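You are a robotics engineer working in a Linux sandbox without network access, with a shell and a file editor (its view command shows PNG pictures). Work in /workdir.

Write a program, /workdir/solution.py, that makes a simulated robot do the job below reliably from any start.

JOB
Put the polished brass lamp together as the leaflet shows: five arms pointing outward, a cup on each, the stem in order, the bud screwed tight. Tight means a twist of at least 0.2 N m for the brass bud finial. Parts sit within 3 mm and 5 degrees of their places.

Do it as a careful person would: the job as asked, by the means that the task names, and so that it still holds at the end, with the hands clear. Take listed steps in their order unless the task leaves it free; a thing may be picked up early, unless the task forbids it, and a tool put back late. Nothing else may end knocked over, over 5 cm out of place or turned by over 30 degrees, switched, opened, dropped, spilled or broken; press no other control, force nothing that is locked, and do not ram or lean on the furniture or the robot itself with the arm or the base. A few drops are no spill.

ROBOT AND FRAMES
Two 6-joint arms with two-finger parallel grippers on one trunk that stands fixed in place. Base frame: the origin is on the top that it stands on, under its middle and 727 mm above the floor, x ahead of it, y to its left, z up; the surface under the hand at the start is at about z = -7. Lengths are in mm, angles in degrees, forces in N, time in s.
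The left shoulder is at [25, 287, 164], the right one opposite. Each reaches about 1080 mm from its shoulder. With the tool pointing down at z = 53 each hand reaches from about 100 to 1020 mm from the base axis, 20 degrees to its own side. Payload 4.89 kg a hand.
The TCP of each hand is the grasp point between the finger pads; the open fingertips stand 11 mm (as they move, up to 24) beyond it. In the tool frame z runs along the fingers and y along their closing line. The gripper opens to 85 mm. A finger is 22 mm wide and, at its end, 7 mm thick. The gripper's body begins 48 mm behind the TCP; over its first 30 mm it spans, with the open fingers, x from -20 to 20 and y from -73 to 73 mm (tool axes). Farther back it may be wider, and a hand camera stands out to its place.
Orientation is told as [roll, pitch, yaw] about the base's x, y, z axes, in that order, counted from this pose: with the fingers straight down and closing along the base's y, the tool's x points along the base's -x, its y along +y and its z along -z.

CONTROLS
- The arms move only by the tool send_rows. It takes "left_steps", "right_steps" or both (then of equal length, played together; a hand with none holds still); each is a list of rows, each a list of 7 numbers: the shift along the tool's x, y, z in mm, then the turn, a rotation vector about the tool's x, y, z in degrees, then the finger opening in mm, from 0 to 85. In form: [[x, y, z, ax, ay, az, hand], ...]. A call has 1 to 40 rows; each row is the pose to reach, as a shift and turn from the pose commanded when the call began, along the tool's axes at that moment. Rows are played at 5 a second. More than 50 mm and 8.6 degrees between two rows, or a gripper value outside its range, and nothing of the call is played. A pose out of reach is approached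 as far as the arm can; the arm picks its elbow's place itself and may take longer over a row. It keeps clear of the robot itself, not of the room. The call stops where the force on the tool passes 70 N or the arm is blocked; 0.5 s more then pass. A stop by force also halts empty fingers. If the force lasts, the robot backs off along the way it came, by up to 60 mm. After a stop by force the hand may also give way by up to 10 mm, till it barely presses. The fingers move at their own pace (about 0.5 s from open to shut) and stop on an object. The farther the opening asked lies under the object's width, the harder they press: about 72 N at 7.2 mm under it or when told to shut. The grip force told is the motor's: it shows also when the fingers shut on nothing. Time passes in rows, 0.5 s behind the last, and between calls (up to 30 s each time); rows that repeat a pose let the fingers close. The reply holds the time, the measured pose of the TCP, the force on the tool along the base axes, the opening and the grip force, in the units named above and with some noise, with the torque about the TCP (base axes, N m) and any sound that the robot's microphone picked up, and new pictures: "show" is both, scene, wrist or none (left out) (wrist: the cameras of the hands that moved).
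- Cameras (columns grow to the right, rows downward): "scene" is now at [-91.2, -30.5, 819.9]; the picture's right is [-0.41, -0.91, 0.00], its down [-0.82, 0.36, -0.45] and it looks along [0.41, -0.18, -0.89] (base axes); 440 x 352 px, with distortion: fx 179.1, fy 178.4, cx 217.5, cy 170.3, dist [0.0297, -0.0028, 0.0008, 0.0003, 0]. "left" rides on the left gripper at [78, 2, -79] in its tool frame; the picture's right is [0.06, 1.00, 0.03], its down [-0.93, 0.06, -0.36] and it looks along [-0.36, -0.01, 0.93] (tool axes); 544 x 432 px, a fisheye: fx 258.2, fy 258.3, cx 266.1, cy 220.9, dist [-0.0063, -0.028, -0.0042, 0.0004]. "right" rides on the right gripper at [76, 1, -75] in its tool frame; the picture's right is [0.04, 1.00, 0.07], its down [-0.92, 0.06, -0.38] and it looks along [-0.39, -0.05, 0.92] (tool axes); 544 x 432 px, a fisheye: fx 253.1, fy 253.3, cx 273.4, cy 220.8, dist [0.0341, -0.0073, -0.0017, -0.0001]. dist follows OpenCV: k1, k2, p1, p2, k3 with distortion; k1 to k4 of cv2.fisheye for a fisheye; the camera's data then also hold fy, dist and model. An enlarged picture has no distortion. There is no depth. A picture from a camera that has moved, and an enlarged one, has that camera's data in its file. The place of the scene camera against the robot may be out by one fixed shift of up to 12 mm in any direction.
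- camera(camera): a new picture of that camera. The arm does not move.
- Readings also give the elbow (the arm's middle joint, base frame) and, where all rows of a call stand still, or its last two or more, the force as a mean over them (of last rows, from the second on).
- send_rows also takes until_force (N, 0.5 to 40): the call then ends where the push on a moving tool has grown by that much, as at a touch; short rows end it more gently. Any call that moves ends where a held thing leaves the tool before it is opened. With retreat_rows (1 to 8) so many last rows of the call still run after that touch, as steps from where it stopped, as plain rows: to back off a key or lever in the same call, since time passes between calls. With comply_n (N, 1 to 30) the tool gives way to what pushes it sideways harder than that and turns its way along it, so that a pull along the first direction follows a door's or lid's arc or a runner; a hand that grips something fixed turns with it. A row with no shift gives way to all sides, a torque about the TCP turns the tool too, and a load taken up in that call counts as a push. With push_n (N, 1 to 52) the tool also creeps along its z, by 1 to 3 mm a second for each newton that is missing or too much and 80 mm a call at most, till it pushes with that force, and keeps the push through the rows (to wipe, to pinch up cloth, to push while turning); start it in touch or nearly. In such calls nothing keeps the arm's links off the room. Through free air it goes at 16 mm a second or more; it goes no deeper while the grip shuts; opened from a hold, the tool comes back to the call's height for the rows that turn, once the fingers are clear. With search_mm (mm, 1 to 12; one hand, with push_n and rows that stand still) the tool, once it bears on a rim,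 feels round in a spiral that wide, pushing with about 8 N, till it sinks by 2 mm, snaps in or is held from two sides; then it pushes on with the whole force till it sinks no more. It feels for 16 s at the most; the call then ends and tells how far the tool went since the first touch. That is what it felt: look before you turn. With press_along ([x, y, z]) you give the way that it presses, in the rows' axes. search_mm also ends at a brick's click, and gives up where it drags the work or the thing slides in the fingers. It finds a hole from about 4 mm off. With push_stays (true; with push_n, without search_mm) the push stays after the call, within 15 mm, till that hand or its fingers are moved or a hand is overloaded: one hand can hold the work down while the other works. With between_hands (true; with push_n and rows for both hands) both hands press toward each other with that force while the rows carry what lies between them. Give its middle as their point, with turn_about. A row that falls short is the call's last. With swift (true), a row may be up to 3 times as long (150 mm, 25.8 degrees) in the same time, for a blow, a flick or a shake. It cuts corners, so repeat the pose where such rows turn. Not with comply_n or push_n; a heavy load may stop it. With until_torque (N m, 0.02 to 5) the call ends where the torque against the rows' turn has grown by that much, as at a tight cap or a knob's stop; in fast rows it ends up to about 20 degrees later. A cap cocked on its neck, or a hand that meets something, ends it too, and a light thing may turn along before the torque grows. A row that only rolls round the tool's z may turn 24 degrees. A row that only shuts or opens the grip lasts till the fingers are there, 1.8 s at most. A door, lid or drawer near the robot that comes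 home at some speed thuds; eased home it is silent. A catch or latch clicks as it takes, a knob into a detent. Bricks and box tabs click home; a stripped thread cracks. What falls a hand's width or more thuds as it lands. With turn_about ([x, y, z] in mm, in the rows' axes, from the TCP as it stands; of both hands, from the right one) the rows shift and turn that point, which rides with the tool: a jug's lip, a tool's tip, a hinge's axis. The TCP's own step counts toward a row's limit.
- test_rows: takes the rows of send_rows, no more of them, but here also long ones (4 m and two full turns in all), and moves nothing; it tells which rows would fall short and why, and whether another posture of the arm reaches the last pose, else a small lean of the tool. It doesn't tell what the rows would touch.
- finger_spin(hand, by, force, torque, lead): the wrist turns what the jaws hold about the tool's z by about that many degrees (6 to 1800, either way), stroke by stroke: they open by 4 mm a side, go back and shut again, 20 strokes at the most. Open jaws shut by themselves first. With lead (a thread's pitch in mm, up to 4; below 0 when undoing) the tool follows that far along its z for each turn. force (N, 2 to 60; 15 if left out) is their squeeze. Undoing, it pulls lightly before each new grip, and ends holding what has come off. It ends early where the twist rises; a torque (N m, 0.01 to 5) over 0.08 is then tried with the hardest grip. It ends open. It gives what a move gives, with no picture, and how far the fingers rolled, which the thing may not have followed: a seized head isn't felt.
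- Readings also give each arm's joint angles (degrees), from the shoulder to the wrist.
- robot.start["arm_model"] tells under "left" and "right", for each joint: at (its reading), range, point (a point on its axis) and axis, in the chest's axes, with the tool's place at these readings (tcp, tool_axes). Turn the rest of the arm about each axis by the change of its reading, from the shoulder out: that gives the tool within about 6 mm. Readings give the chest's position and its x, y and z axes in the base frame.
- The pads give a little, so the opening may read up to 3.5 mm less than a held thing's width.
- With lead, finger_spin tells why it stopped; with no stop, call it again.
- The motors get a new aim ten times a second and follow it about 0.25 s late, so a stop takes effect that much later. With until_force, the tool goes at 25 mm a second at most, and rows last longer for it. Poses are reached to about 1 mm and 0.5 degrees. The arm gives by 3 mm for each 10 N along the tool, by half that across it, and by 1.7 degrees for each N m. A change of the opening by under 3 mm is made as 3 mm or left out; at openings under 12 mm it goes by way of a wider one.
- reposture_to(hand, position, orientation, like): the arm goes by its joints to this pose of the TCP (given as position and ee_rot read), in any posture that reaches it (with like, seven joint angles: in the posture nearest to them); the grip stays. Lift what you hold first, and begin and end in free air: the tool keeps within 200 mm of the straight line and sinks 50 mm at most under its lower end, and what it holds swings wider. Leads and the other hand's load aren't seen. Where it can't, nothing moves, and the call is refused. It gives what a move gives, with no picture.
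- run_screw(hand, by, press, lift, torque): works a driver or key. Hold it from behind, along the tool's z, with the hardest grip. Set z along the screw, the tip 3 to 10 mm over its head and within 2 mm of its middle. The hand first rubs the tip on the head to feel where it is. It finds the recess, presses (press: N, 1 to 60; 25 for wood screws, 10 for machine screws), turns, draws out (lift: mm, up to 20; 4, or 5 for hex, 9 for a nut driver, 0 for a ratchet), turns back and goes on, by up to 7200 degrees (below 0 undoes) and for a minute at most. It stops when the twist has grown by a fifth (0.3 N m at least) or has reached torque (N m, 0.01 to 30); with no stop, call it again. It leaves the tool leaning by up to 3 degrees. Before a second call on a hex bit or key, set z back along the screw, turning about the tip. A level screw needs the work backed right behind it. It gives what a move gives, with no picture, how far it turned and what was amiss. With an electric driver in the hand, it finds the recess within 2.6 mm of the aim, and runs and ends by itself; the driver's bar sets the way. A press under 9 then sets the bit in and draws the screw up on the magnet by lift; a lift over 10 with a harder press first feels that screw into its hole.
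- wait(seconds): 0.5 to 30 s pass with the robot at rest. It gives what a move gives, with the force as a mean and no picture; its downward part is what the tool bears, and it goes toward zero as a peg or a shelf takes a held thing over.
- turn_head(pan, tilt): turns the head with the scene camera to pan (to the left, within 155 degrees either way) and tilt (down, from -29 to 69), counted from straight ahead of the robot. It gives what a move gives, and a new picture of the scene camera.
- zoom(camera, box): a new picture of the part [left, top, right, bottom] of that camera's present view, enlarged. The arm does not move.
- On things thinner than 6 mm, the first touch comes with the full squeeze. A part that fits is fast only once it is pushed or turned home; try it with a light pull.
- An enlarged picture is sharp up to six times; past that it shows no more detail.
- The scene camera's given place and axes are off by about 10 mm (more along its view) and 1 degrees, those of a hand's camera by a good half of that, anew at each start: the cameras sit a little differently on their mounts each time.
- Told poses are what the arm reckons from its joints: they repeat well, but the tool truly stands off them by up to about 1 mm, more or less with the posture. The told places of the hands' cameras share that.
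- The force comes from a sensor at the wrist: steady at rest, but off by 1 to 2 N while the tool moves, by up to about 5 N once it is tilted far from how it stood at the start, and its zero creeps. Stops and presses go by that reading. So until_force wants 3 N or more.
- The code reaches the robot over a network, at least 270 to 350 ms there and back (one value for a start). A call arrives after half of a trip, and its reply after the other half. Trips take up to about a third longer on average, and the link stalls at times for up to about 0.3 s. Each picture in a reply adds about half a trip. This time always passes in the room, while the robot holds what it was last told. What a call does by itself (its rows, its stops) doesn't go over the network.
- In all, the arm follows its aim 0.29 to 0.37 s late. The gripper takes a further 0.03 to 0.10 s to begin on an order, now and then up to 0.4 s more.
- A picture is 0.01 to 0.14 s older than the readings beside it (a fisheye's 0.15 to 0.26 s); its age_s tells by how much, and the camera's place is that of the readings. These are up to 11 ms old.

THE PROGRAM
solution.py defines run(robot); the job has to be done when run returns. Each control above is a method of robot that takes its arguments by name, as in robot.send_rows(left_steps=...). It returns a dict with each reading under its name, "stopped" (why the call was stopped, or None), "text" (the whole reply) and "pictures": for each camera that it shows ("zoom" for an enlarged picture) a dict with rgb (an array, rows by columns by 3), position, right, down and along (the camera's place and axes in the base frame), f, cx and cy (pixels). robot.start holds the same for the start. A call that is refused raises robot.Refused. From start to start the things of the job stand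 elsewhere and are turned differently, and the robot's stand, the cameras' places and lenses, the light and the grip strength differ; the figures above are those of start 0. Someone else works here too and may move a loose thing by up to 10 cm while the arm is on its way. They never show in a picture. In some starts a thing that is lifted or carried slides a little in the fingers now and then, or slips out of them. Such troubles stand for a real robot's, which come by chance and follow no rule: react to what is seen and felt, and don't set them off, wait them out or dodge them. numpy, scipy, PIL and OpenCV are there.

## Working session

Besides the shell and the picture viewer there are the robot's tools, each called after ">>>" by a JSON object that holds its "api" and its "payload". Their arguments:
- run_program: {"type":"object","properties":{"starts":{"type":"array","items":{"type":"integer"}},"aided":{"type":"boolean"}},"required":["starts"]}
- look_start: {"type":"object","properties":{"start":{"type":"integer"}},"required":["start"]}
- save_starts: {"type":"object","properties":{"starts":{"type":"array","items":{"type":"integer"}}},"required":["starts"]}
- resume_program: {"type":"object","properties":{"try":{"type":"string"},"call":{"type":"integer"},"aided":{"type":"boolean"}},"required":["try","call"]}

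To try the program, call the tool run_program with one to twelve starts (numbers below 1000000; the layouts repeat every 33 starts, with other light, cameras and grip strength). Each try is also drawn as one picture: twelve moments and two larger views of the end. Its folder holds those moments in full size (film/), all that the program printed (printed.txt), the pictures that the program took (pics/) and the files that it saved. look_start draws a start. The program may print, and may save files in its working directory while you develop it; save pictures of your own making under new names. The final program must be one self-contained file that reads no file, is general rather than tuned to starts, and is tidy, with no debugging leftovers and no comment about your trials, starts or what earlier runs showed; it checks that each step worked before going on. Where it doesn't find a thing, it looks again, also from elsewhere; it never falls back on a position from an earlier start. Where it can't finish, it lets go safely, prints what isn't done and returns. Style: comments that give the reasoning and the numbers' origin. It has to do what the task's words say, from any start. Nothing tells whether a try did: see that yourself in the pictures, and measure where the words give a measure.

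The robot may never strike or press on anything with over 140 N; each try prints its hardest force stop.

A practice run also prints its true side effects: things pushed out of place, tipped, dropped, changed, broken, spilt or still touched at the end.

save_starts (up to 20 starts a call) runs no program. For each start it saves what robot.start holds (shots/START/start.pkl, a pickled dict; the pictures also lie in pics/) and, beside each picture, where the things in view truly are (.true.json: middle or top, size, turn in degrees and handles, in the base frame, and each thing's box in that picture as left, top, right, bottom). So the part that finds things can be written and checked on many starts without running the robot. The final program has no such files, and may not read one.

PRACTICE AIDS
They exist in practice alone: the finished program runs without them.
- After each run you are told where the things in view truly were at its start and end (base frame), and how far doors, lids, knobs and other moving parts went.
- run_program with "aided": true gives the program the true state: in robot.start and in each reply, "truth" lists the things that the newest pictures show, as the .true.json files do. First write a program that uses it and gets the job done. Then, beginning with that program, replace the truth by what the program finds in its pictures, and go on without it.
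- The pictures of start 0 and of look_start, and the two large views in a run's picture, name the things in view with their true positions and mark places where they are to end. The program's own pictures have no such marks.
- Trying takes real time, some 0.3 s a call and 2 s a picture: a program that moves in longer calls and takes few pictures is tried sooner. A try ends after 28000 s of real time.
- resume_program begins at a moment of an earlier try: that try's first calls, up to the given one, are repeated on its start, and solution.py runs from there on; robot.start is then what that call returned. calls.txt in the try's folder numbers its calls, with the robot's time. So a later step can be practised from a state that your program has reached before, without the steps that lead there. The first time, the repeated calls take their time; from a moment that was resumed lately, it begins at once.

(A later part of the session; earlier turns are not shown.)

```bash
cd /workdir; cat src/60_work.py
```

```text
# ----------------------------------------------------------------------------
# Handling the parts.
# ----------------------------------------------------------------------------


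class Grip(collections.namedtuple("Grip", "point width inset slack", defaults=[3])):
    """Where a part is held: a `point` where it is `width` (give or take `slack`) wide, `inset` from the fingertips."""

    @property
    def opening(self):
        return min(self.width + 11, 85)


GRIPS = {BRANCH: Grip((4.4, 0, 14.5), 12, 8.5), BELL: Grip((0, 0, 8.5), 40, 5.5), BALL: Grip((0, 0, 14), 38, 8),
         COLUMN: Grip((0, 0, 48), 30, 8.5), BOWL: Grip((0, 0, 26), 20, 9), COLLAR: Grip((0, 0, 10), 32, 7),
         BUD: Grip((0, 0, 35), 30, 8), CUP: Grip((0, 0, 22), 40, 8.5), FOOT: Grip((0, 0, 235), 8, 18)}
BY_THE_PLATE = Grip(PIN - 2.1 * UP, 17.6, 5.5)   # a fallen branch lies on the face that it is otherwise held by
BY_THE_TUBE = Grip(BENDS[3], 20, 4, 15)          # the last resort for one that is caught somewhere
UPTURNED_CUP = Grip((0, 0, 16.5), 40, 5.5)       # its rim is on the ground

# A pitch leans the hand off the part's axis, with the camera high if positive. These are
# the ones that keep the palm off the rod and the fingers off the parts below, the best first.
TO_FIT = {BRANCH: (-24, -30, -17, -40, 42, 50, -50), BELL: (-38, -44, 58), BALL: (-38, -44, 58),
          COLUMN: (0, -20, 20, -40, 45, -50), BOWL: (0, -15, 15), COLLAR: (0, -15, 15, -30, 30), BUD: (0,),
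          CUP: (0, -15, 15, -30, 30, -45, 45)}
TO_STAND = (0, -15, 15, -30, 30, -45, 45, -55, 55, 65, 75)              # for standing a part on the bench
TO_LAY = (90, -90, 70, -70, 110, -110, 50, -50, 135, -135, 125, -125)   # for laying it on its side

REACH_TIME = 7.5   # s from the last look at a part until the fingers are shut on it

# Where to try next if a part stands flat on a rim. Chamfers catch from about 1 mm off.
PECKS = [radius * rot((first + turn) * UP) @ EX for radius, first in ((1, 0), (2, 30), (3.3, 0))
         for turn in (0, 180, 60, 240, 120, 300)]

Plan = collections.namedtuple("Plan", "cost hand part pitch take")


def grasps(grip, T, pitch, turns=np.arange(0, 360, 15)):
    """Tool poses that hold a part with this pitch, from the given sides."""
    axes = T[:3, :3] @ rot(np.outer(turns, UP)) @ rot(pitch * EY) @ DOWN
    # Leaning pads take the part near their lower corner, which keeps that corner off the ground.
    across = np.clip(-2 * axes[:, 2, 0], -1, 1) * (11 - grip.inset)
    return pose(apply(T, grip.point), axes) @ pose(-np.outer(across, EX) - (fingertip(grip.width) - grip.inset) * UP)


def way_to_take(hand, part, pitch, berth, opening=None):
    """The best Way to pick a part up with this pitch, or None. With no pitch, it is pinched anyhow round its middle."""
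    shape, sides = part.shape, np.arange(0, 360, 15)

    def way(grip, pairs):
        loads = [Thing(shape, inv(tool) @ T, grip=grip) for tool, T in pairs]
        return hand.way_to(np.array(pairs)[:, 0], opening or grip.opening, loads, 40, berth, part)

    if pitch is None:
        grip = Grip(shape.centre, 2 * shape.radius, 6, 2 * shape.radius - 12)
        if shape is BRANCH:
            grip, sides = BY_THE_TUBE, heading(part.T[:, 0]) + np.array([0, 180])
        level = pose(apply(part.T, grip.point) - grip.point)
        return way(grip, [(tool, part.T) for lean in (0, -20, 20, -40, 40) for tool in grasps(grip, level, lean, sides)])
    grip, ends = GRIPS[shape], [part.T]
    if shape in TWO_ENDED:
        ends.append(nudge(part.T, np.r_[0, 0, 0, 180 * EX], shape.centre))
    elif shape is CUP and angle(part.axis, UP) > 150:
        grip = UPTURNED_CUP
    elif shape is BRANCH:
        by_the_block = way(grip, [(tool, part.T) for tool in grasps(grip, part.T, pitch, [180 * (pitch < 0)])])
        if by_the_block or part.pegged:
            return by_the_block
        grip = BY_THE_PLATE
    # The sides are counted from the highest one.
    return way(grip, [(tool, T) for T in ends for tool in grasps(grip, T, pitch, heading(T[2]) + sides)])


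def way_to_put(hand, load, goal, rise):
    """The best Way to bring a load to a pose, turned anyhow about its axis unless it is a branch, or None."""
    turns = [0] if load.shape is BRANCH else np.arange(0, 360, 10)
    poses = goal @ pose(axes=rot(np.outer(turns, UP))) @ inv(load.T)
    return hand.way_to(poses, load.grip.opening - 2, [load] * len(poses), rise, 0.3)


def plan_move(rig, parts, goal, rise, pitches, berth):
    """The best Plan for a hand to pick up one of the parts so that it can bring it to the goal, or None."""
    plans = []
    for rank, pitch in enumerate(pitches):
        for hand in rig.workers:
            takes = [(take, part) for part in parts if (take := way_to_take(hand, part, pitch, berth))]
            if takes:
                take, part = min(takes, key=lambda pair: pair[0].cost)
                with rig.without(part):
                    if put := way_to_put(hand, take.load, goal, rise):
                        plans.append(Plan(take.cost + put.cost + 10 * rank, hand, part, pitch, take))
        if any(plan.cost < 250 + 100 * rank for plan in plans):   # good enough
            break
    return min(plans, key=lambda plan: plan.cost, default=None)


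def look_again(hand, part):
    """Measures a loose part anew, from elsewhere if need be. Gives how far it has moved; forgets it if it is gone."""
    rig, shape, before = hand.rig, part.shape, part.centre
    for attempt in range(3):
        if attempt:
            eyes = around(before, [240], [50, 65])
            hand = rig.face(before, eyes, rig.random.uniform(0, 150, len(eyes)), [part])
            if not hand:
                break
        view = hand.look(before, shape.radius + 25, [part])
        raised = not on_ground(rig.bench, part)
        if raised:
            T, support = refit(shape, part.T, view, disc(6, 0.8), (2, 2, 0.03 if part.pegged else 2, 2, 2, 2))
        else:
            T, support = fit_lying(rig.bench, shape, part.T, view, 5 * (1 < angle(part.axis, UP) < 179))
        note("again", view, best=(shape.name, T), moved=apply(T, shape.centre) - part.centre, share=share(support), in_view=view.part_in_view(shape, T))
        if share(support) > (0.45 if shape is BRANCH else 0.62):
            part.T = T
            return part.centre - before
        wider = hand.look(before, shape.radius + 55, [part])
        if near := recognise(rig, wider, before, 45, [shape], [part], [shape] * raised):
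            part.T = near.T
            return part.centre - before
        if view.part_in_view(shape, part.T) > 0.7 and attempt:
            break
    rig.lose(part)
    raise Trouble(f"the {shape.name} is no longer where it was seen")


def close_on(hand, part, tool, load):
    """Feels its way down to a tool pose and shuts the fingers on the part, which is the `load` in that frame."""
    name, opening = part.shape.name, hand.opening
    if hand.feel(hand.straight(tool, 5), 7) > 4.5:   # short by less, the pads still get a hold
        raise Trouble(f"the fingers met something over the {name}")
    load = Thing(part.shape, inv(hand.T) @ tool @ load.T, grip=load.grip)
    gap = hand.grip(0)
    note("gripped", None, gap=gap, F=hand.read("ft_force"), off=(inv(tool) @ hand.T)[:3, 3])
    if abs(gap - load.grip.width) > load.grip.slack:
        hand.grip(opening)
        raise Trouble(f"the fingers shut to {gap:.0f} mm, which is not the {name}'s width")
    hand.rig.things.remove(part)
    hand.held = load


def pick(plan):
    """Picks a part up and lifts it clear."""
    _, hand, part, pitch, take = plan
    note("pick", None, side=hand.side, part=part.shape.name, T=take.T, out=take.out, cost=plan.cost, pitch=pitch)
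    rig, grasp, hand.opening = hand.rig, inv(part.T) @ take.T, take.opening
    hand.go(take.q, take.load)
    moved, tool = look_again(hand, part), part.T @ grasp
    if norm(moved) > 4 or angle(tool[:3, :3].T, take.T[:3, :3].T).max() > 6:
        # A round part on its side may creep on for minutes. It is then met farther on, with the jaws wide.
        since = rig.reading["time"]
        speed = 1 / (rig.call("wait", seconds=2)["time"] - since) * look_again(hand, part) * (1, 1, 0)
        note("speed", None, v=speed)
        rolling = norm(speed) > 0.6
        part.T = pose(rolling * REACH_TIME * speed) @ part.T
        take = rolling and way_to_take(hand, part, pitch, 1, 85) or way_to_take(hand, part, pitch, 1)
        if not take:
            raise Trouble(f"the {part.shape.name} lies otherwise than was thought")
        tool, hand.opening = take.T, take.opening
    hand.go(take.q, take.load)   # the look may have taken it away
    hand.way_out = pose(take.out) @ tool
    hand.move(hand.way_out)
    try:
        close_on(hand, part, tool, take.load)
    except Trouble:
        if on_ground(rig.bench, part):   # it has been moved, or was taken for another part
            rig.lose(part)
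        raise
    hand.withdraw()


def side_on(branch):
    """Places to see a branch from the side, and what each one costs for being off square."""
    eyes = around(branch.centre, [300, 420, 540], [15, 32],
                  heading(branch.T[:, 0]) + np.add.outer((90, -90), (-44, -22, 0, 22, 44)).ravel())
    return eyes, 400 * (1 - np.abs(unit(eyes - branch.centre) @ branch.T[:3, 1])) + 0.5 * norm(eyes - branch.centre)


def measure_held(hand):
    """Measures how the part sits in the fingers. Gives how far that is from what was thought, in mm."""
    rig, held, tool = hand.rig, hand.held, hand.T
    shape, axes, thought = held.shape, tool[:3, :3], Thing(held.shape, tool @ held.T)
    centre, pinch = thought.centre, apply(thought.T, held.grip.point)
    # The pads leave it free only to slide along them and to swing about the closing line.
    swung = pose(pinch, rot(np.outer(np.arange(-90, 91, 3), axes[:, 1]))) @ pose(-pinch) @ thought.T

    def search(view, slides, doubt):
        guesses = [thought.T] + [T for _, T in sweep(view.shrunk(centre, 1.2), shape, swung, slides)[:3]]
        fits = [fit(shape, T, [view], FINE[1:], doubt, axes) for T in guesses]
        best = max(fits, key=lambda f: share(f[1]))
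        return best if share(best[1]) > max(share(fits[0][1]) + 0.08, 0.4) else fits[0]   # a change has to be plain

    view, slides = hand.look(centre, shape.radius + 15, [held]), disc(20, 1) @ axes.T[[0, 2, 1]]
    if held.grip is not GRIPS[BRANCH]:
        T, support = search(view, slides, (1, 0.5, 1, 1, 3, 1))
    elif hand.other in rig.workers and rig.face(centre, *side_on(thought), hands=[hand.other], beside=True):
        # The hand's own camera sees a branch end on, so the other one measures it. The two
        # arms' reckonings differ by up to 1.5 mm: only what goes beyond that is a slide.
        side_view = hand.other.look(centre, shape.radius + 25, [held])
        T, support = search(side_view, slides, (2, 0.5, 2, 0.5, 3, 0.5))
        slid = apply(T, held.grip.point) - pinch
        note("side", side_view, best=(shape.name, T), moved=slid, turn=rotvec(T[:3, :3] @ thought.T[:3, :3].T) @ axes, share=share(support), n=len(support))
        T = pose(-min(norm(slid), 1.5) * unit(slid)) @ T if share(support) > 0.4 else thought.T
        T, support = fit(shape, T, [view], FINE[3:], (0.2, 0.5, 0.2, 0.5, 0.2, 0.5), axes)
    else:   # end on, only a slide straight down can be told from a swing
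        swung = swung[26:35]
        T, support = search(view, np.outer(np.arange(-12, 3), UP), (0.4, 0.5, 0.4, 0.5, 1, 0.5))
    note("held", view, best=(shape.name, T), moved=(apply(T, shape.centre) - centre) @ axes, turn=rotvec(T[:3, :3] @ thought.T[:3, :3].T) @ axes, share=share(support), gap=hand.read("finger_gap"))
    before, held.T = apply(held.T, shape.skin), inv(tool) @ T
    return norm(apply(held.T, shape.skin) - before).max()


def bring(hand, goal, rise):
    """Carries the held part to over a goal, and measures it there. Gives the Way down."""
    for _ in range(3):
        put = way_to_put(hand, hand.held, goal, rise)
        if not put:
            raise NoWay(f"the {hand.held.shape.name} cannot be put there as it is held")
        hand.go(put.q)
        if measure_held(hand) < 2.5:
            hand.way_out = hand.aim
            return put
    raise Trouble(f"the {hand.held.shape.name} keeps sliding in the fingers")


def tool_for(hand, goal):
    """The tool pose, near the present one, that has the held part at the goal."""
    now = hand.aim @ hand.held.T
    if hand.held.shape is not BRANCH:
        goal = pose(goal[:3, 3], axes_along(goal[:3, 2], now[:3, 0]))
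    return goal @ inv(hand.held.T)


def lower_onto(hand, seat, entry, rests=True):
    """Lowers the held part to its seat; its guide (socket, rod or pin) begins `entry` mm higher.

    Where it meets the rim, it is lifted and tried a little aside: sliding it about on the rim
    would drag the lamp, which moves at about 5 N. If it `rests` on the seat, that has to be felt.
    """
    home, up, pecks = tool_for(hand, seat), seat[:3, 2], itertools.cycle(PECKS @ seat[:3, :3].T)
    name, end, offset, entered = hand.held.shape.name, -3.5 * rests, np.zeros(3), None

    def over(height):
        return pose(offset + height * up) @ home

    height = entry + 4
    hand.move(over(height), 20)
    free = hand.read("ft_force")
    for _ in range(len(PECKS) + 1):
        if height > entry - 4:
            height = hand.feel(hand.straight(over(max(entry - 7, end)), 1.5), 6) + max(entry - 7, end)
        if height < entry - 4:   # on the guide, where a firmer push overcomes any binding
            entered = offset if entered is None else entered
            height = hand.feel(hand.straight(over(end), 4), 16) + end
        push = (hand.read("ft_force") - free) * (1, 1, 0)
        note("peck", None, height=height, entry=entry, offset=offset, F=hand.read("ft_force") - free, at=(hand.T - over(height))[:2, 3])
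        if rests and height < end + 0.6:
            raise Trouble(f"the {name} missed its seat")
        if height < 3.2:
            return hand.move(over(height))   # takes the push off
        if norm(push) > 0.8:   # a chamfer or the guide's flank shows the way
            offset = offset + 0.6 * unit(push)
        else:   # flat on the rim, or on the narrow step where the rod's thread ends
            offset = next(pecks) if entered is None else entered + 0.8 * unit(next(pecks))
        hand.move(pose((height + 2.5 - (hand.aim - home)[:3, 3] @ up) * up) @ hand.aim)
        height += 2.5
        hand.move(over(height))
    raise Trouble(f"the {name} does not go down to its seat")


def let_go(hand, put, T):
    """Opens the fingers and leaves the part, which is expected to come to rest at the pose T. Gives the part."""
    part, hand.held = Thing(put.load.shape, T), None
    hand.rig.things.append(part)
    hand.grip(put.opening)
    return part


def set_down(hand, goal):
    """Puts the held part on the bench, or a branch into the rack."""
    put = bring(hand, goal, 45)
    tool, slack = tool_for(hand, goal), hand.held.grip.slack
    hand.move(pose(put.out) @ tool)
    if Thing(hand.held.shape, goal).pegged:
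        lower_onto(hand, goal, PEG)
    elif hand.feel(hand.straight(pose(-slack * UP) @ tool, 4), 5) > 2 * slack:
        raise Trouble(f"the {hand.held.shape.name} met something over the bench")
    let_go(hand, put, goal)
    hand.withdraw()


def free_spots(rig, shape, axes=None):
    """Poses with room all round for a part, upright or else lying like `axes`: the roomiest and handiest first."""
    if shape is BRANCH and axes is None:
        return [hole for hole in rig.holes.values() if is_empty(rig, hole)]
    plan = grid(np.arange(-110, 251, 20), np.arange(-760, 301, 20)).reshape(-1, 3)
    plan = plan[np.abs(box_distance(plan[:, :2], MAT.low[:2], MAT.high[:2])) >= 40]
    spots = apply(rig.bench, plan)
    spots[:, 2] -= height_over_ground(rig.bench, spots)
    room = np.min([t.distance(spots + z * UP) - 50 * (t.shape is FOOT)   # the branches will stand out over it
                   for t in rig.room[1:] + rig.things + [TRUNK] for z in (15, 100)], 0)
    stretch = np.abs([norm(spots - hand.shoulder.T[:3, 3]) - 560 for hand in rig.workers])
    costs = 3 * np.maximum(110 - room, 0) + 0.3 * stretch.mean(0) + rig.whims(len(spots))
    costs[room < max(55, shape.radius + 15)] = np.inf
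    ways, poses = [np.eye(3)] if axes is None else rot(np.outer(np.arange(0, 360, 60), UP)) @ axes, []
    for _ in range(8):
        if np.isfinite(costs).any():
            spot = spots[costs.argmin()]
            costs[norm(spots - spot) < 90] = np.inf
            poses += [pose(spot - np.r_[way[:2] @ shape.centre, (shape.skin @ way[2]).min()], way) for way in ways]
    return poses


def shift(rig, part, berth, axes=None, wanted=lambda moved: True):
    """Moves a part to a free spot where it is `wanted`, upright or lying. Tells whether there was a way to."""
    pitches = [pitch for pitch in (TO_STAND if axes is None else TO_LAY)
               if any(way_to_take(hand, part, pitch, berth) for hand in rig.workers)]
    with rig.without(part):
        spots = free_spots(rig, part.shape, axes) if pitches else []
    for spot in spots:
        plan = plan_move(rig, [part], spot, 45, pitches, berth)
        with rig.without(part):
            good = plan and wanted(Thing(part.shape, spot))
        if good:
            pick(plan)
            set_down(plan.hand, spot)
            return True
    return False


def lay_elsewhere(rig, part, berth):
    """Lays a part that isn't upright on its side on a free spot, from where it can be stood up."""
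    tilt = angle(part.axis, UP)
    if tilt < 30 or tilt > 150 and part.shape in TWO_ENDED:
        return False
    return shift(rig, part, berth, part.T[:3, :3] if tilt < 130 else rot(90 * EX),
                 lambda moved: any(way_to_take(hand, moved, pitch, BERTH) for hand in rig.workers for pitch in (45, -45)))


def put_aside(hand):
    """Frees a hand: sets what it holds down upright, or else as it hangs."""
    for axes in (None, (hand.T @ hand.held.T)[:3, :3])[hand.held.grip is BY_THE_TUBE:]:
        for spot in free_spots(hand.rig, hand.held.shape, axes):
            if way_to_put(hand, hand.held, spot, 45):
                return set_down(hand, spot)
    raise NoWay(f"there is no place to put the {hand.held.shape.name} down")


def lift_out(rig, part):
    """Gets a part out of a corner where no proper grip reaches it. Tells whether there was a way to."""
    for hand in [] if part.shape is BOWL else rig.workers:   # the bowl is wider than the jaws
        if take := way_to_take(hand, part, None, 1):
            pick(Plan(take.cost, hand, part, None, take))
            put_aside(hand)
            return True
    return False


def move_away(rig, part, wanted=lambda moved: True):
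    """Moves a part to a free spot, in the best way that there is. Tells whether there is one."""
    return any(shift(rig, part, berth, None, wanted) or lay_elsewhere(rig, part, berth)
               for berth in (3, 1)) or lift_out(rig, part)


def fetch(lamp, shape, goal, rise):
    """Gets a part of this shape into a hand, held so that it can go to the goal. Gives that hand.

    A part that cannot be taken so where it lies is first moved to a free spot;
    if it cannot be taken at all, its neighbours are.
    """
    rig = lamp.rig

    def direct(*parts, berth=3):
        return plan_move(rig, parts, goal, rise, TO_FIT[shape], berth)

    for berth in (3, 3, 3, 1, 1, 1):
        # Those nearest to the lamp come first, as it grows over them.
        parts = sorted(lamp.loose(shape), key=lambda part: norm((part.T - lamp.foot.T)[:2, 3]))
        if not parts:
            raise Trouble(f"no loose {shape.name} can be found")
        for some in [[part] for part in parts] if shape is BRANCH else [parts]:
            if plan := direct(*some, berth=berth):
                pick(plan)
                return plan.hand
        if not any(move_away(rig, part, direct) for part in parts):
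            neighbours = sorted(lamp.loose(*STEM, BUD, CUP), key=lambda t: t.distance(parts[0].centre))
            any(move_away(rig, t) for t in neighbours if t not in parts and t.distance(parts[0].centre) < 90)
    if not parts[0].pegged:   # it may have been seen wrongly, or have rolled on
        rig.lose(parts[0])
    raise Trouble(f"the {shape.name} cannot be got at")
```

```bash
cd /workdir; cat src/70_lamp.py; cat dev/aid.py dev/e9.py dev/e14.py dev/e15.py
```

```text
# ----------------------------------------------------------------------------
# The lamp.
# ----------------------------------------------------------------------------

SAG = pose(0.8 * UP, rot(2.3 * EY))   # a branch tips over its block's outer edge, by the play of its peg
THREAD = 6.8     # mm that the bud stands over its seat before it is turned
LEAD = 1.25      # mm a turn: an M8 thread
TIGHT = 0.35     # N m: well over the 0.2 asked for, yet hardly enough to turn the lamp on the mat
# mm over its seat at which a part is let go. The bell and the column slide the rest, since the
# fingers would meet the branches with the one, and the palm would meet the rod with the other.
SLIDE = {BELL: 22, COLUMN: 7}
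ELBOW_ROOM = 370   # mm from a shoulder's axis to the rod: the shoulder sweeps 230, the cups stand out 125


class Lamp:
    """The foot and the parts that are on it, by the number of their step."""

    STEPS = 5 * [BRANCH] + [*STEM, BUD] + 5 * [CUP]   # in the leaflet's order
    FIRST_CUP = STEPS.index(CUP)

    def __init__(self, rig, foot):
        self.rig, self.foot, self.parts = rig, foot, {}
        # Sockets that face the rack are filled last, as their branches would hang over those still in it.
        self.turns = sorted(range(0, 360, 72), key=lambda turn: foot.T[:3, :3] @ rot(turn * UP)[:, 0] @ rig.bench[:3, 1])

    def loose(self, *shapes):
        return [t for t in self.rig.things if t.shape in shapes and t not in self.parts.values()]

    def seat(self, step):
        """The pose of a step's part when it is home, and how far above that its guide begins."""
        shape = self.STEPS[step]
        if shape is BRANCH:
            return self.foot.T @ pose(axes=rot(self.turns[step] * UP)) @ pose((SOCKET_RING, 0, HUB_TOP)), PEG
        if shape is CUP:
            below = step - self.FIRST_CUP
            return (self.parts[below].T if below in self.parts else self.seat(below)[0]) @ pose(PIN), PIN_LENGTH
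        height = HUB_TOP + sum(below.height for below in self.STEPS[5:step])
        return self.foot.T @ pose(height * UP), ROD_TOP - height

    def move_to(self, T):
        """Notes that the foot, with all that is on it, stands at a pose."""
        change = T @ inv(self.foot.T)
        for thing in [self.foot, *self.parts.values()]:
            thing.T = change @ thing.T

    def find_again(self):
        """Finds the whole lamp anew, in case it was moved or turned."""
        rig, foot, own = self.rig, self.foot, [self.foot, *self.parts.values()]
        marks = [(SOCKETS, np.eye(4))] + [(t.shape, inv(foot.T) @ t.T) for t in own if t.shape in (BRANCH, CUP)]

        def support(turn):   # of turns that look alike, the least is the likeliest
            return (1 - abs(turn) / 1000) * sum(
                edge_equations(view, shape, T @ pose(axes=rot(turn * UP)) @ at, 1.5)[3].sum() for shape, at in marks)

        for _ in range(4):
            hub = apply(foot.T, 80 * UP)
            eyes = around(hub, [330, 400], [40, 50])
            if hand := rig.face(hub, eyes, rig.random.uniform(0, 150, len(eyes)), own):
                T, _ = fit_foot(hand.look(hub, 190, own), [foot.T], 115, (10, 10, 0.03, 0, 0, 0))
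                view = hand.look(apply(T, 80 * UP), 130 if self.parts else 80, own)
                T = T @ pose(axes=rot(max(range(-180, 180, 2), key=support) * UP))
                view.blockers += [Thing(t.shape, T @ inv(foot.T) @ t.T) for t in own[1:]]
                T, seen = fit(FOOT, T, [view], FINE, (2, 2, 0.03, 0, 0, 1))
                note("refound", view, best=("foot", T), moved=(T - foot.T)[:3, 3], share=share(seen))
                if share(seen) > 0.55:
                    return self.move_to(T)
        raise Trouble("the lamp cannot be found again")

    def hemmed_in(self, things):
        """The loose parts that no hand could pick up if these things stood in place of the bare foot."""
        rig, near = self.rig, [t for t in self.loose(*STEM, BUD, CUP) if norm((t.T - things[0].T)[:2, 3]) < 260]
        with rig.without(self.foot, things):
            return [part for part in near
                    if not any(way_to_take(hand, part, pitch, 1) for pitch in TO_STAND for hand in rig.workers)]

    def clear_round(self):
        """Moves away the loose parts that could not be picked up once the lamp stands over them."""
        whole = [self.foot] + [Thing(shape, self.seat(step)[0], 4) for step, shape in enumerate(self.STEPS)]
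        for part in self.hemmed_in(whole):
            move_away(self.rig, part)

    def give_room(self):
        """Moves the bare foot along the mat if it stands so near a shoulder that the arm cannot work round it."""
        rig, foot, here = self.rig, self.foot, self.foot.T[:3, 3]

        def elbow_room(places):
            return np.min([norm((places - hand.shoulder.T[:3, 3])[..., :2]) for hand in rig.hands], 0)

        if elbow_room(here) > ELBOW_ROOM - 60:   # it then bars only a narrow part of that arm's swing
            return
        spots = apply(rig.bench, grid(np.arange(-80, 81, 10), np.arange(-570, -179, 10)).reshape(-1, 3))
        others = np.vstack([t.skin for t in rig.things if t is not foot]) * (1, 1, 0) + here * UP
        spots = [spot for spot in spots[elbow_room(spots) > ELBOW_ROOM] if segment_distance(others, here, spot).min() > 80]
        spots = sorted(spots, key=lambda spot: norm(spot - here) + 3 * max(150 - norm(others - spot).min(), 0))[:40]
        spots.sort(key=lambda spot: len(self.hemmed_in([Thing(FOOT, pose(spot), 8)])))
        if not any(self.carry_foot(hand, spot) for spot in spots for hand in rig.workers):
            print("The foot stands close to a shoulder and cannot be moved.")

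    def carry_foot(self, hand, spot):
        """Carries the foot by its rod, just clear of the mat, where a slip does no harm. Tells whether it could."""
        foot, poses = self.foot, np.vstack([grasps(GRIPS[FOOT], self.foot.T, pitch) for pitch in (0, -20, 20)])
        take = hand.way_to(poses, 40, [None] * len(poses), 40, 3)
        if not take:
            return False
        lifted, there = pose(12 * UP) @ take.T, pose(spot - foot.T[:3, 3])
        path = [take.T, *hand.straight(there @ lifted, 10, lifted), pose(take.out) @ there @ take.T]
        q = joints_for(hand.side, np.array(path))
        if np.isnan(q).any() or hand.clearance(q, hand.obstacles(foot), 85)[0].min() < BERTH:
            return False
        hand.opening = take.opening
        hand.go([q[-1], q[0], take.q[-1]])
        self.measure(hand, 0)
        hand.way_out = hand.aim
        close_on(hand, foot, take.T, Thing(FOOT, inv(take.T) @ foot.T, grip=GRIPS[FOOT]))
        try:
            hand.move(lifted, 3)
            note("lifted", None, F=hand.read("ft_force"), z=(hand.T - take.T)[2, 3])
            hand.move(there @ lifted, 6)
            hand.move(there @ take.T, 2)
        finally:
            foot.T, hand.held = pose((hand.T - take.T)[:3, 3] * (1, 1, 0)) @ foot.T, None
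            self.rig.things.append(foot)
            hand.way_out = pose(take.out) @ hand.aim
            hand.grip(85)
        hand.withdraw()
        self.find_again()
        return True

    def measure(self, hand, step):
        """Measures the place for a step's part from where the hand is."""
        foot = self.foot
        if self.STEPS[step] is CUP:
            branch = self.parts[step - self.FIRST_CUP]
            view = hand.look(apply(branch.T, PIN - 15 * EX), 40, [branch])
            T, support = refit(BRANCH, branch.T, view, disc(9, 0.8), (1.5, 1.5, 0.2, 1, 1, 2))
            note("pin", view, best=("arm", T), moved=apply(T, PIN) - apply(branch.T, PIN), share=share(support), n=len(support))
            if share(support) > 0.5:
                branch.T = T
                return
        else:
            view = hand.look(apply(foot.T, 80 * UP), 80, [foot])
            T, support = refit(FOOT, foot.T, view, disc(6, 0.8), (2, 2, 0.1, 0, 0, 2 * (step < 5)))
            note("lamp", view, best=("foot", T), moved=(T - foot.T)[:3, 3], share=share(support), n=len(support))
            if share(support) > 0.55:
                return self.move_to(T)
        if len(support) > 30:   # else it is merely hidden from here
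            self.find_again()
            raise Trouble("the lamp did not stand as was thought")

    def screw(self, hand):
        """Turns the held bud down until the wrist feels it tight. If that fails, takes it off again."""
        top, sunk, bud = hand.T[:3, 3], 0, hand.held
        hand.held, hand.opening = None, bud.grip.opening

        def spin(way, **options):   # a call ends after about a minute, so each asks for no more than 2.5 turns
            reply = self.rig.call("finger_spin", hand=hand.side, by=way * 900, force=15, lead=way * LEAD, **options)
            note("spin", None, sunk=top[2] - hand.T[2, 3], off=hand.T[:2, 3] - top[:2], rolled=reply["fingers rolled"], gap=hand.read("finger_gap"))
            hand.aim = hand.T
            return reply["stopped"] or "", sunk + way * LEAD * abs(reply["fingers rolled"]) / 360

        def take_place():   # the tool creeps up or down with each stroke, and must stay on the bud's widest ring
            hand.move(pose(top - (np.clip(sunk, 0, THREAD) + 3) * UP, axes_along(-UP, hand.aim[:3, 0])))

        def pressed_twist():   # if the whole lamp turns along, a push of 20 N holds it on the mat
            hand.grip(0)
            stopped = hand.send([hand.aim @ pose(axes=rot(max(turn, 0) * UP)) for turn in range(-16, 62, 2)],
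                                push_n=20, until_torque=TIGHT)
            note("twist", None, stopped=stopped, M=hand.read("wrist_torque"), F=hand.read("ft_force"))
            hand.aim = hand.T
            hand.grip(bud.grip.opening)
            return "torque" in (stopped or "")

        try:
            for _ in range(4):
                stopped, sunk = spin(1, torque=TIGHT)
                take_place()
                if "rose to the torque" in stopped or stopped and sunk > THREAD:
                    break
            if sunk > THREAD - 2 and ("rose to the torque" in stopped or pressed_twist()):
                return
            for _ in range(5):
                stopped, sunk = spin(-1)
                if hand.read("finger_gap") < bud.grip.width + 2:   # it ends holding what has come off
                    break
                take_place()
            hand.grip(0)
            raise Trouble("the bud did not screw home")
        finally:
            hand.held = bud

    def inspect(self, hand, step):
        """Checks that a step's part sits in its place. If not, it counts as loose again."""
        rig, part, seen_at = self.rig, self.parts[step], None
        shape, centre = part.shape, part.centre
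        for attempt in range(3):
            if attempt or shape is BRANCH:
                eyes, costs = side_on(part) if shape is BRANCH else (around(centre, [260], [30, 45]), 0)
                hand = rig.face(centre, eyes, costs + rig.random.uniform(0, 200 * attempt, len(eyes)), [part]) or hand
            view = hand.look(centre, shape.radius + 20, [part])
            T, support = refit(shape, part.T, view, np.outer(np.arange(0, 18, 0.7), UP), (1, 1, 1, 2, 2, 2))
            note("placed", view, best=(shape.name, T), moved=(T - part.T)[:3, 3], share=share(support), n=len(support))
            if share(support) > 0.48:
                # Its guide leaves it no play sideways, so what counts is its height and its lean.
                if abs((T - part.T)[2, 3]) < 2.6 and norm((T - part.T)[:2, 3]) < 4 and angle(T[:3, 2], part.axis) < 4:
                    return
                seen_at = T
        del self.parts[step]
        if seen_at is not None:
            part.T = seen_at
            raise Trouble(f"the {shape.name} sits badly")
        rig.lose(part)
        missing = missing_parts(rig)[shape]
        survey(rig, 6)
        if missing_parts(rig)[shape] < missing:
            raise Trouble(f"the {shape.name} fell off")
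        print(f"The {shape.name} was felt going home but cannot be made out there.")
        rig.things.append(part)
        self.parts[step] = part

    def put_on(self, step):
        rig, shape, (seat, entry) = self.rig, self.STEPS[step], self.seat(step)
        hand = next((hand for hand in rig.hands if hand.held), rig.workers[0])
        if step not in self.parts:   # else trouble came only after it was let go
            short = THREAD if shape is BUD else SLIDE.get(shape, 0)
            goal, rise = seat @ pose(short * UP), entry - short + 28
            if not hand.held:
                hand = fetch(self, shape, goal, rise)
            put = bring(hand, goal, rise)
            self.measure(hand, step)
            seat = self.seat(step)[0]
            try:
                lower_onto(hand, seat @ pose(short * UP), entry - short, shape not in SLIDE)
            except Trouble:
                if hand.held or shape is BUD:   # else it slipped out over its guide, and may well have slid home
                    raise
            if shape is BUD:
                self.screw(hand)
            self.parts[step] = let_go(hand, put, seat @ SAG if shape is BRANCH else seat)
            hand.withdraw()
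        if shape is BUD:   # its turns and its twist have shown that it is home, but may have moved the lamp
            self.find_again()
        else:
            self.inspect(hand, step)

    def persist(self, job, shape=None):
        """Does a job, and after trouble tries it other ways. A part of this shape may stay in hand for a second try."""
        rig, kept = self.rig, None
        for attempt in range(14):
            rig.whim = 60 * min(attempt, 5)
            try:
                for hand in rig.hands:
                    hand.withdraw()
                    if hand.held and (hand.held.shape is not shape or hand.held is kept):
                        kept = None
                        put_aside(hand)
                    kept = hand.held or kept
                if rig.lost_at is not None or missing_parts(rig)[shape] and not self.loose(shape):
                    rig.call("wait", seconds=3)   # for what has fallen to settle
                    survey(rig, 16 if attempt < 5 else 5)
                return job()
            except Trouble as trouble:
                print(f"Trouble: {trouble}.")
        raise Trouble("it failed too often")

    def build(self):
        self.persist(partial(survey, self.rig, 24))
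        self.persist(self.give_room)
        self.persist(self.clear_round)
        for step, shape in enumerate(self.STEPS):
            self.persist(partial(self.put_on, step), shape)

    def stand_back(self):
        """Puts down anything that is still in hand, and takes both hands well away from the lamp."""
        whole = Shape("lamp", [Tube(self.foot.T[:3, 3], apply(self.foot.T, 200 * UP), 125)])
        for hand in self.rig.hands:
            for _ in range(3):
                with contextlib.suppress(Trouble):
                    hand.withdraw()
                    if hand.held:
                        put_aside(hand)
                    hand.park(whole, 100)


def run(robot):
    rig, lamp = Rig(robot), None
    try:
        for attempt in range(4):
            try:
                lamp = lamp or Lamp(rig, get_bearings(rig, attempt > 1))
            except Trouble as trouble:
                print(f"Trouble: {trouble}.")
        if not lamp:
            raise Trouble("the workplace cannot be made out")
        lamp.build()
        print("The lamp is together.")
    except Trouble as trouble:
        left = [shape.name for step, shape in enumerate(Lamp.STEPS) if not lamp or step not in lamp.parts]
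        print(f"Giving up, as {trouble}. Not put on: {', '.join(left) or 'nothing, but the last check failed'}.")
    if lamp:
        lamp.stand_back()

# ---- development only
import pickle,time,traceback
np.set_printoptions(precision=2,suppress=True,linewidth=170)
import builtins
OUT=[]
def print(*a,**k):
    if not OUT: OUT.append(open('notes.txt','w'))
    builtins.print(*a,**k,file=OUT[0],flush=True)
LOG=[];LOGF=[];RIG=[None]
KIND={'branch lamp foot':FOOT,'brass lamp arm':BRANCH,'small oil cup':CUP,'brass bell piece':BELL,'brass ball piece':BALL,'brass column':COLUMN,'large oil bowl':BOWL,'brass collar':COLLAR,'brass bud finial':BUD}
def from_truth(rig,truth):
    if isinstance(truth,dict): truth=truth['things']
    C=np.array([a['centre'] for a in truth if 'arm' in a['name']]);d=C[-1]-C[0]
    z0=[t for t in truth if 'foot' in t['name']][0]['foot_top_z'][0]
    rig.set_bench(pose([*C.mean(0)[:2],z0],rot(heading(d)*UP)))
    for t in truth:
        s=KIND.get(t['name'])
        if s is None: continue
        R=rot((t['yaw']-18*(s is FOOT))*UP)
        if s is BRANCH: R=rig.bench[:3,:3]@rot(90*UP)@rot(t['tilt']*EY)
        rig.things.append(Thing(s,pose(t['centre'],R)@pose(-s.centre),0 if t['tilt']<6 else 15))
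def brief(v):
    if isinstance(v,tuple): return ' '.join(map(brief,v))
    if isinstance(v,np.ndarray) and v.shape==(4,4): return '[%.1f %.1f %.1f t%.1f h%.1f]'%(*v[:3,3],angle(v[:3,2],UP),heading(v[:,0]))
    if isinstance(v,np.ndarray): return '['+' '.join('%.2f'%x for x in v.ravel())+']'
    if isinstance(v,(float,np.floating)): return '%.3g'%v
    return str(v)
def note(tag,view=None,**k):
    rig=RIG[0];e=dict(tag=tag,**k)
    if view is not None:
        e.update(pic={**view.picture,'rgb':cv2.imencode('.png',view.rgb)[1]},mount=inv(view.told)@view.T,bench=rig.bench,
          things=[(t.shape.name,t.T) for t in rig.things],reading={a:b for a,b in rig.reading.items() if a not in('pictures','text','arm_model')},truth=TRUTH[0],
          held={h.side:h.held and (h.held.shape.name,h.held.T) for h in rig.hands})
    if not LOG: LOGF.append(open('log.pkl','wb'))
    pickle.dump(e,LOGF[0]);LOGF[0].flush();LOG.append(0);print(len(LOG)-1,'%.0fs'%rig.reading['time'],tag,' '.join(f'{a}={brief(b)}' for a,b in k.items()))
CAP=[3000];TRUTH=[None];_call=Rig.call;_init=Rig.__init__
def call(self,control,**a):
    if self.reading['time']>CAP[0]: raise RuntimeError('time cap')
    r=_call(self,control,**a)
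    if r.get('pictures'): TRUTH[0]=r.get('truth')
    if r.get('stopped') and 'as much as was asked' not in r['stopped']: print('   STOP',control,r['stopped'][:150])
    for l in r.get('text','').split('\n'):
        if 'sound' in l or 'heard' in l or 'leant' in l: print('   ',l)
    return r
def init(self,robot): RIG[0]=self;_init(self,robot)
Rig.call=call;Rig.__init__=init
def save(): import resource;print('real rss',resource.getrusage(0).ru_maxrss//1024)
def say(h,tag=''):
    r=h.rig.reading
    print(tag,'t',r['time'],h.T[:3,3],h.read('ee_rot'),'F',h.read('ft_force'),'M',h.read('wrist_torque'),'gap',h.read('finger_gap'),h.read('finger_force'),'|',r['stopped'],[l for l in r['text'].split('\n') if not l.startswith(('left_','right_','chest','head','time','stopped'))])
_run=run
def run(robot):
    t0=time.time()
    try: _run(robot)
    except Exception: print(traceback.format_exc())
    print('real',time.time()-t0,'cpu',time.process_time())
    save()
# stress: drop things on purpose while lifting
_co=close_on;RNG=[];DROPS=collections.Counter()
def close_on(hand,part,tool,load):
    if not RNG: RNG.append(np.random.default_rng(int(abs(sum(hand.rig.robot.start['left_position']))*10)))
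    pegged=part.pegged;_co(hand,part,tool,load);r=RNG[0]
    if part.shape is FOOT or not WANT(part,pegged,r): return
    DROPS[part.shape]+=1;h=r.uniform(30,75 if pegged else 90)
    hand.feel(hand.straight(pose(h*unit((hand.way_out-hand.aim)[:3,3]))@hand.aim,5),15)
    lost,hand.held,hand.rig.lost_at=hand.held,None,hand.T[:3,3];hand.grip(lost.grip.opening)
    raise Trouble(f'DROPPED {lost.shape.name} from {h:.0f}')
def WANT(part,pegged,r): return pegged and DROPS[BRANCH]<5 and r.random()<0.75
Lamp.build=lambda s:([s.persist(j) for j in (partial(survey,s.rig,24),s.give_room,s.clear_round)],[s.persist(partial(s.put_on,k),BRANCH) for k in range(5)])
CAP[0]=2200
```

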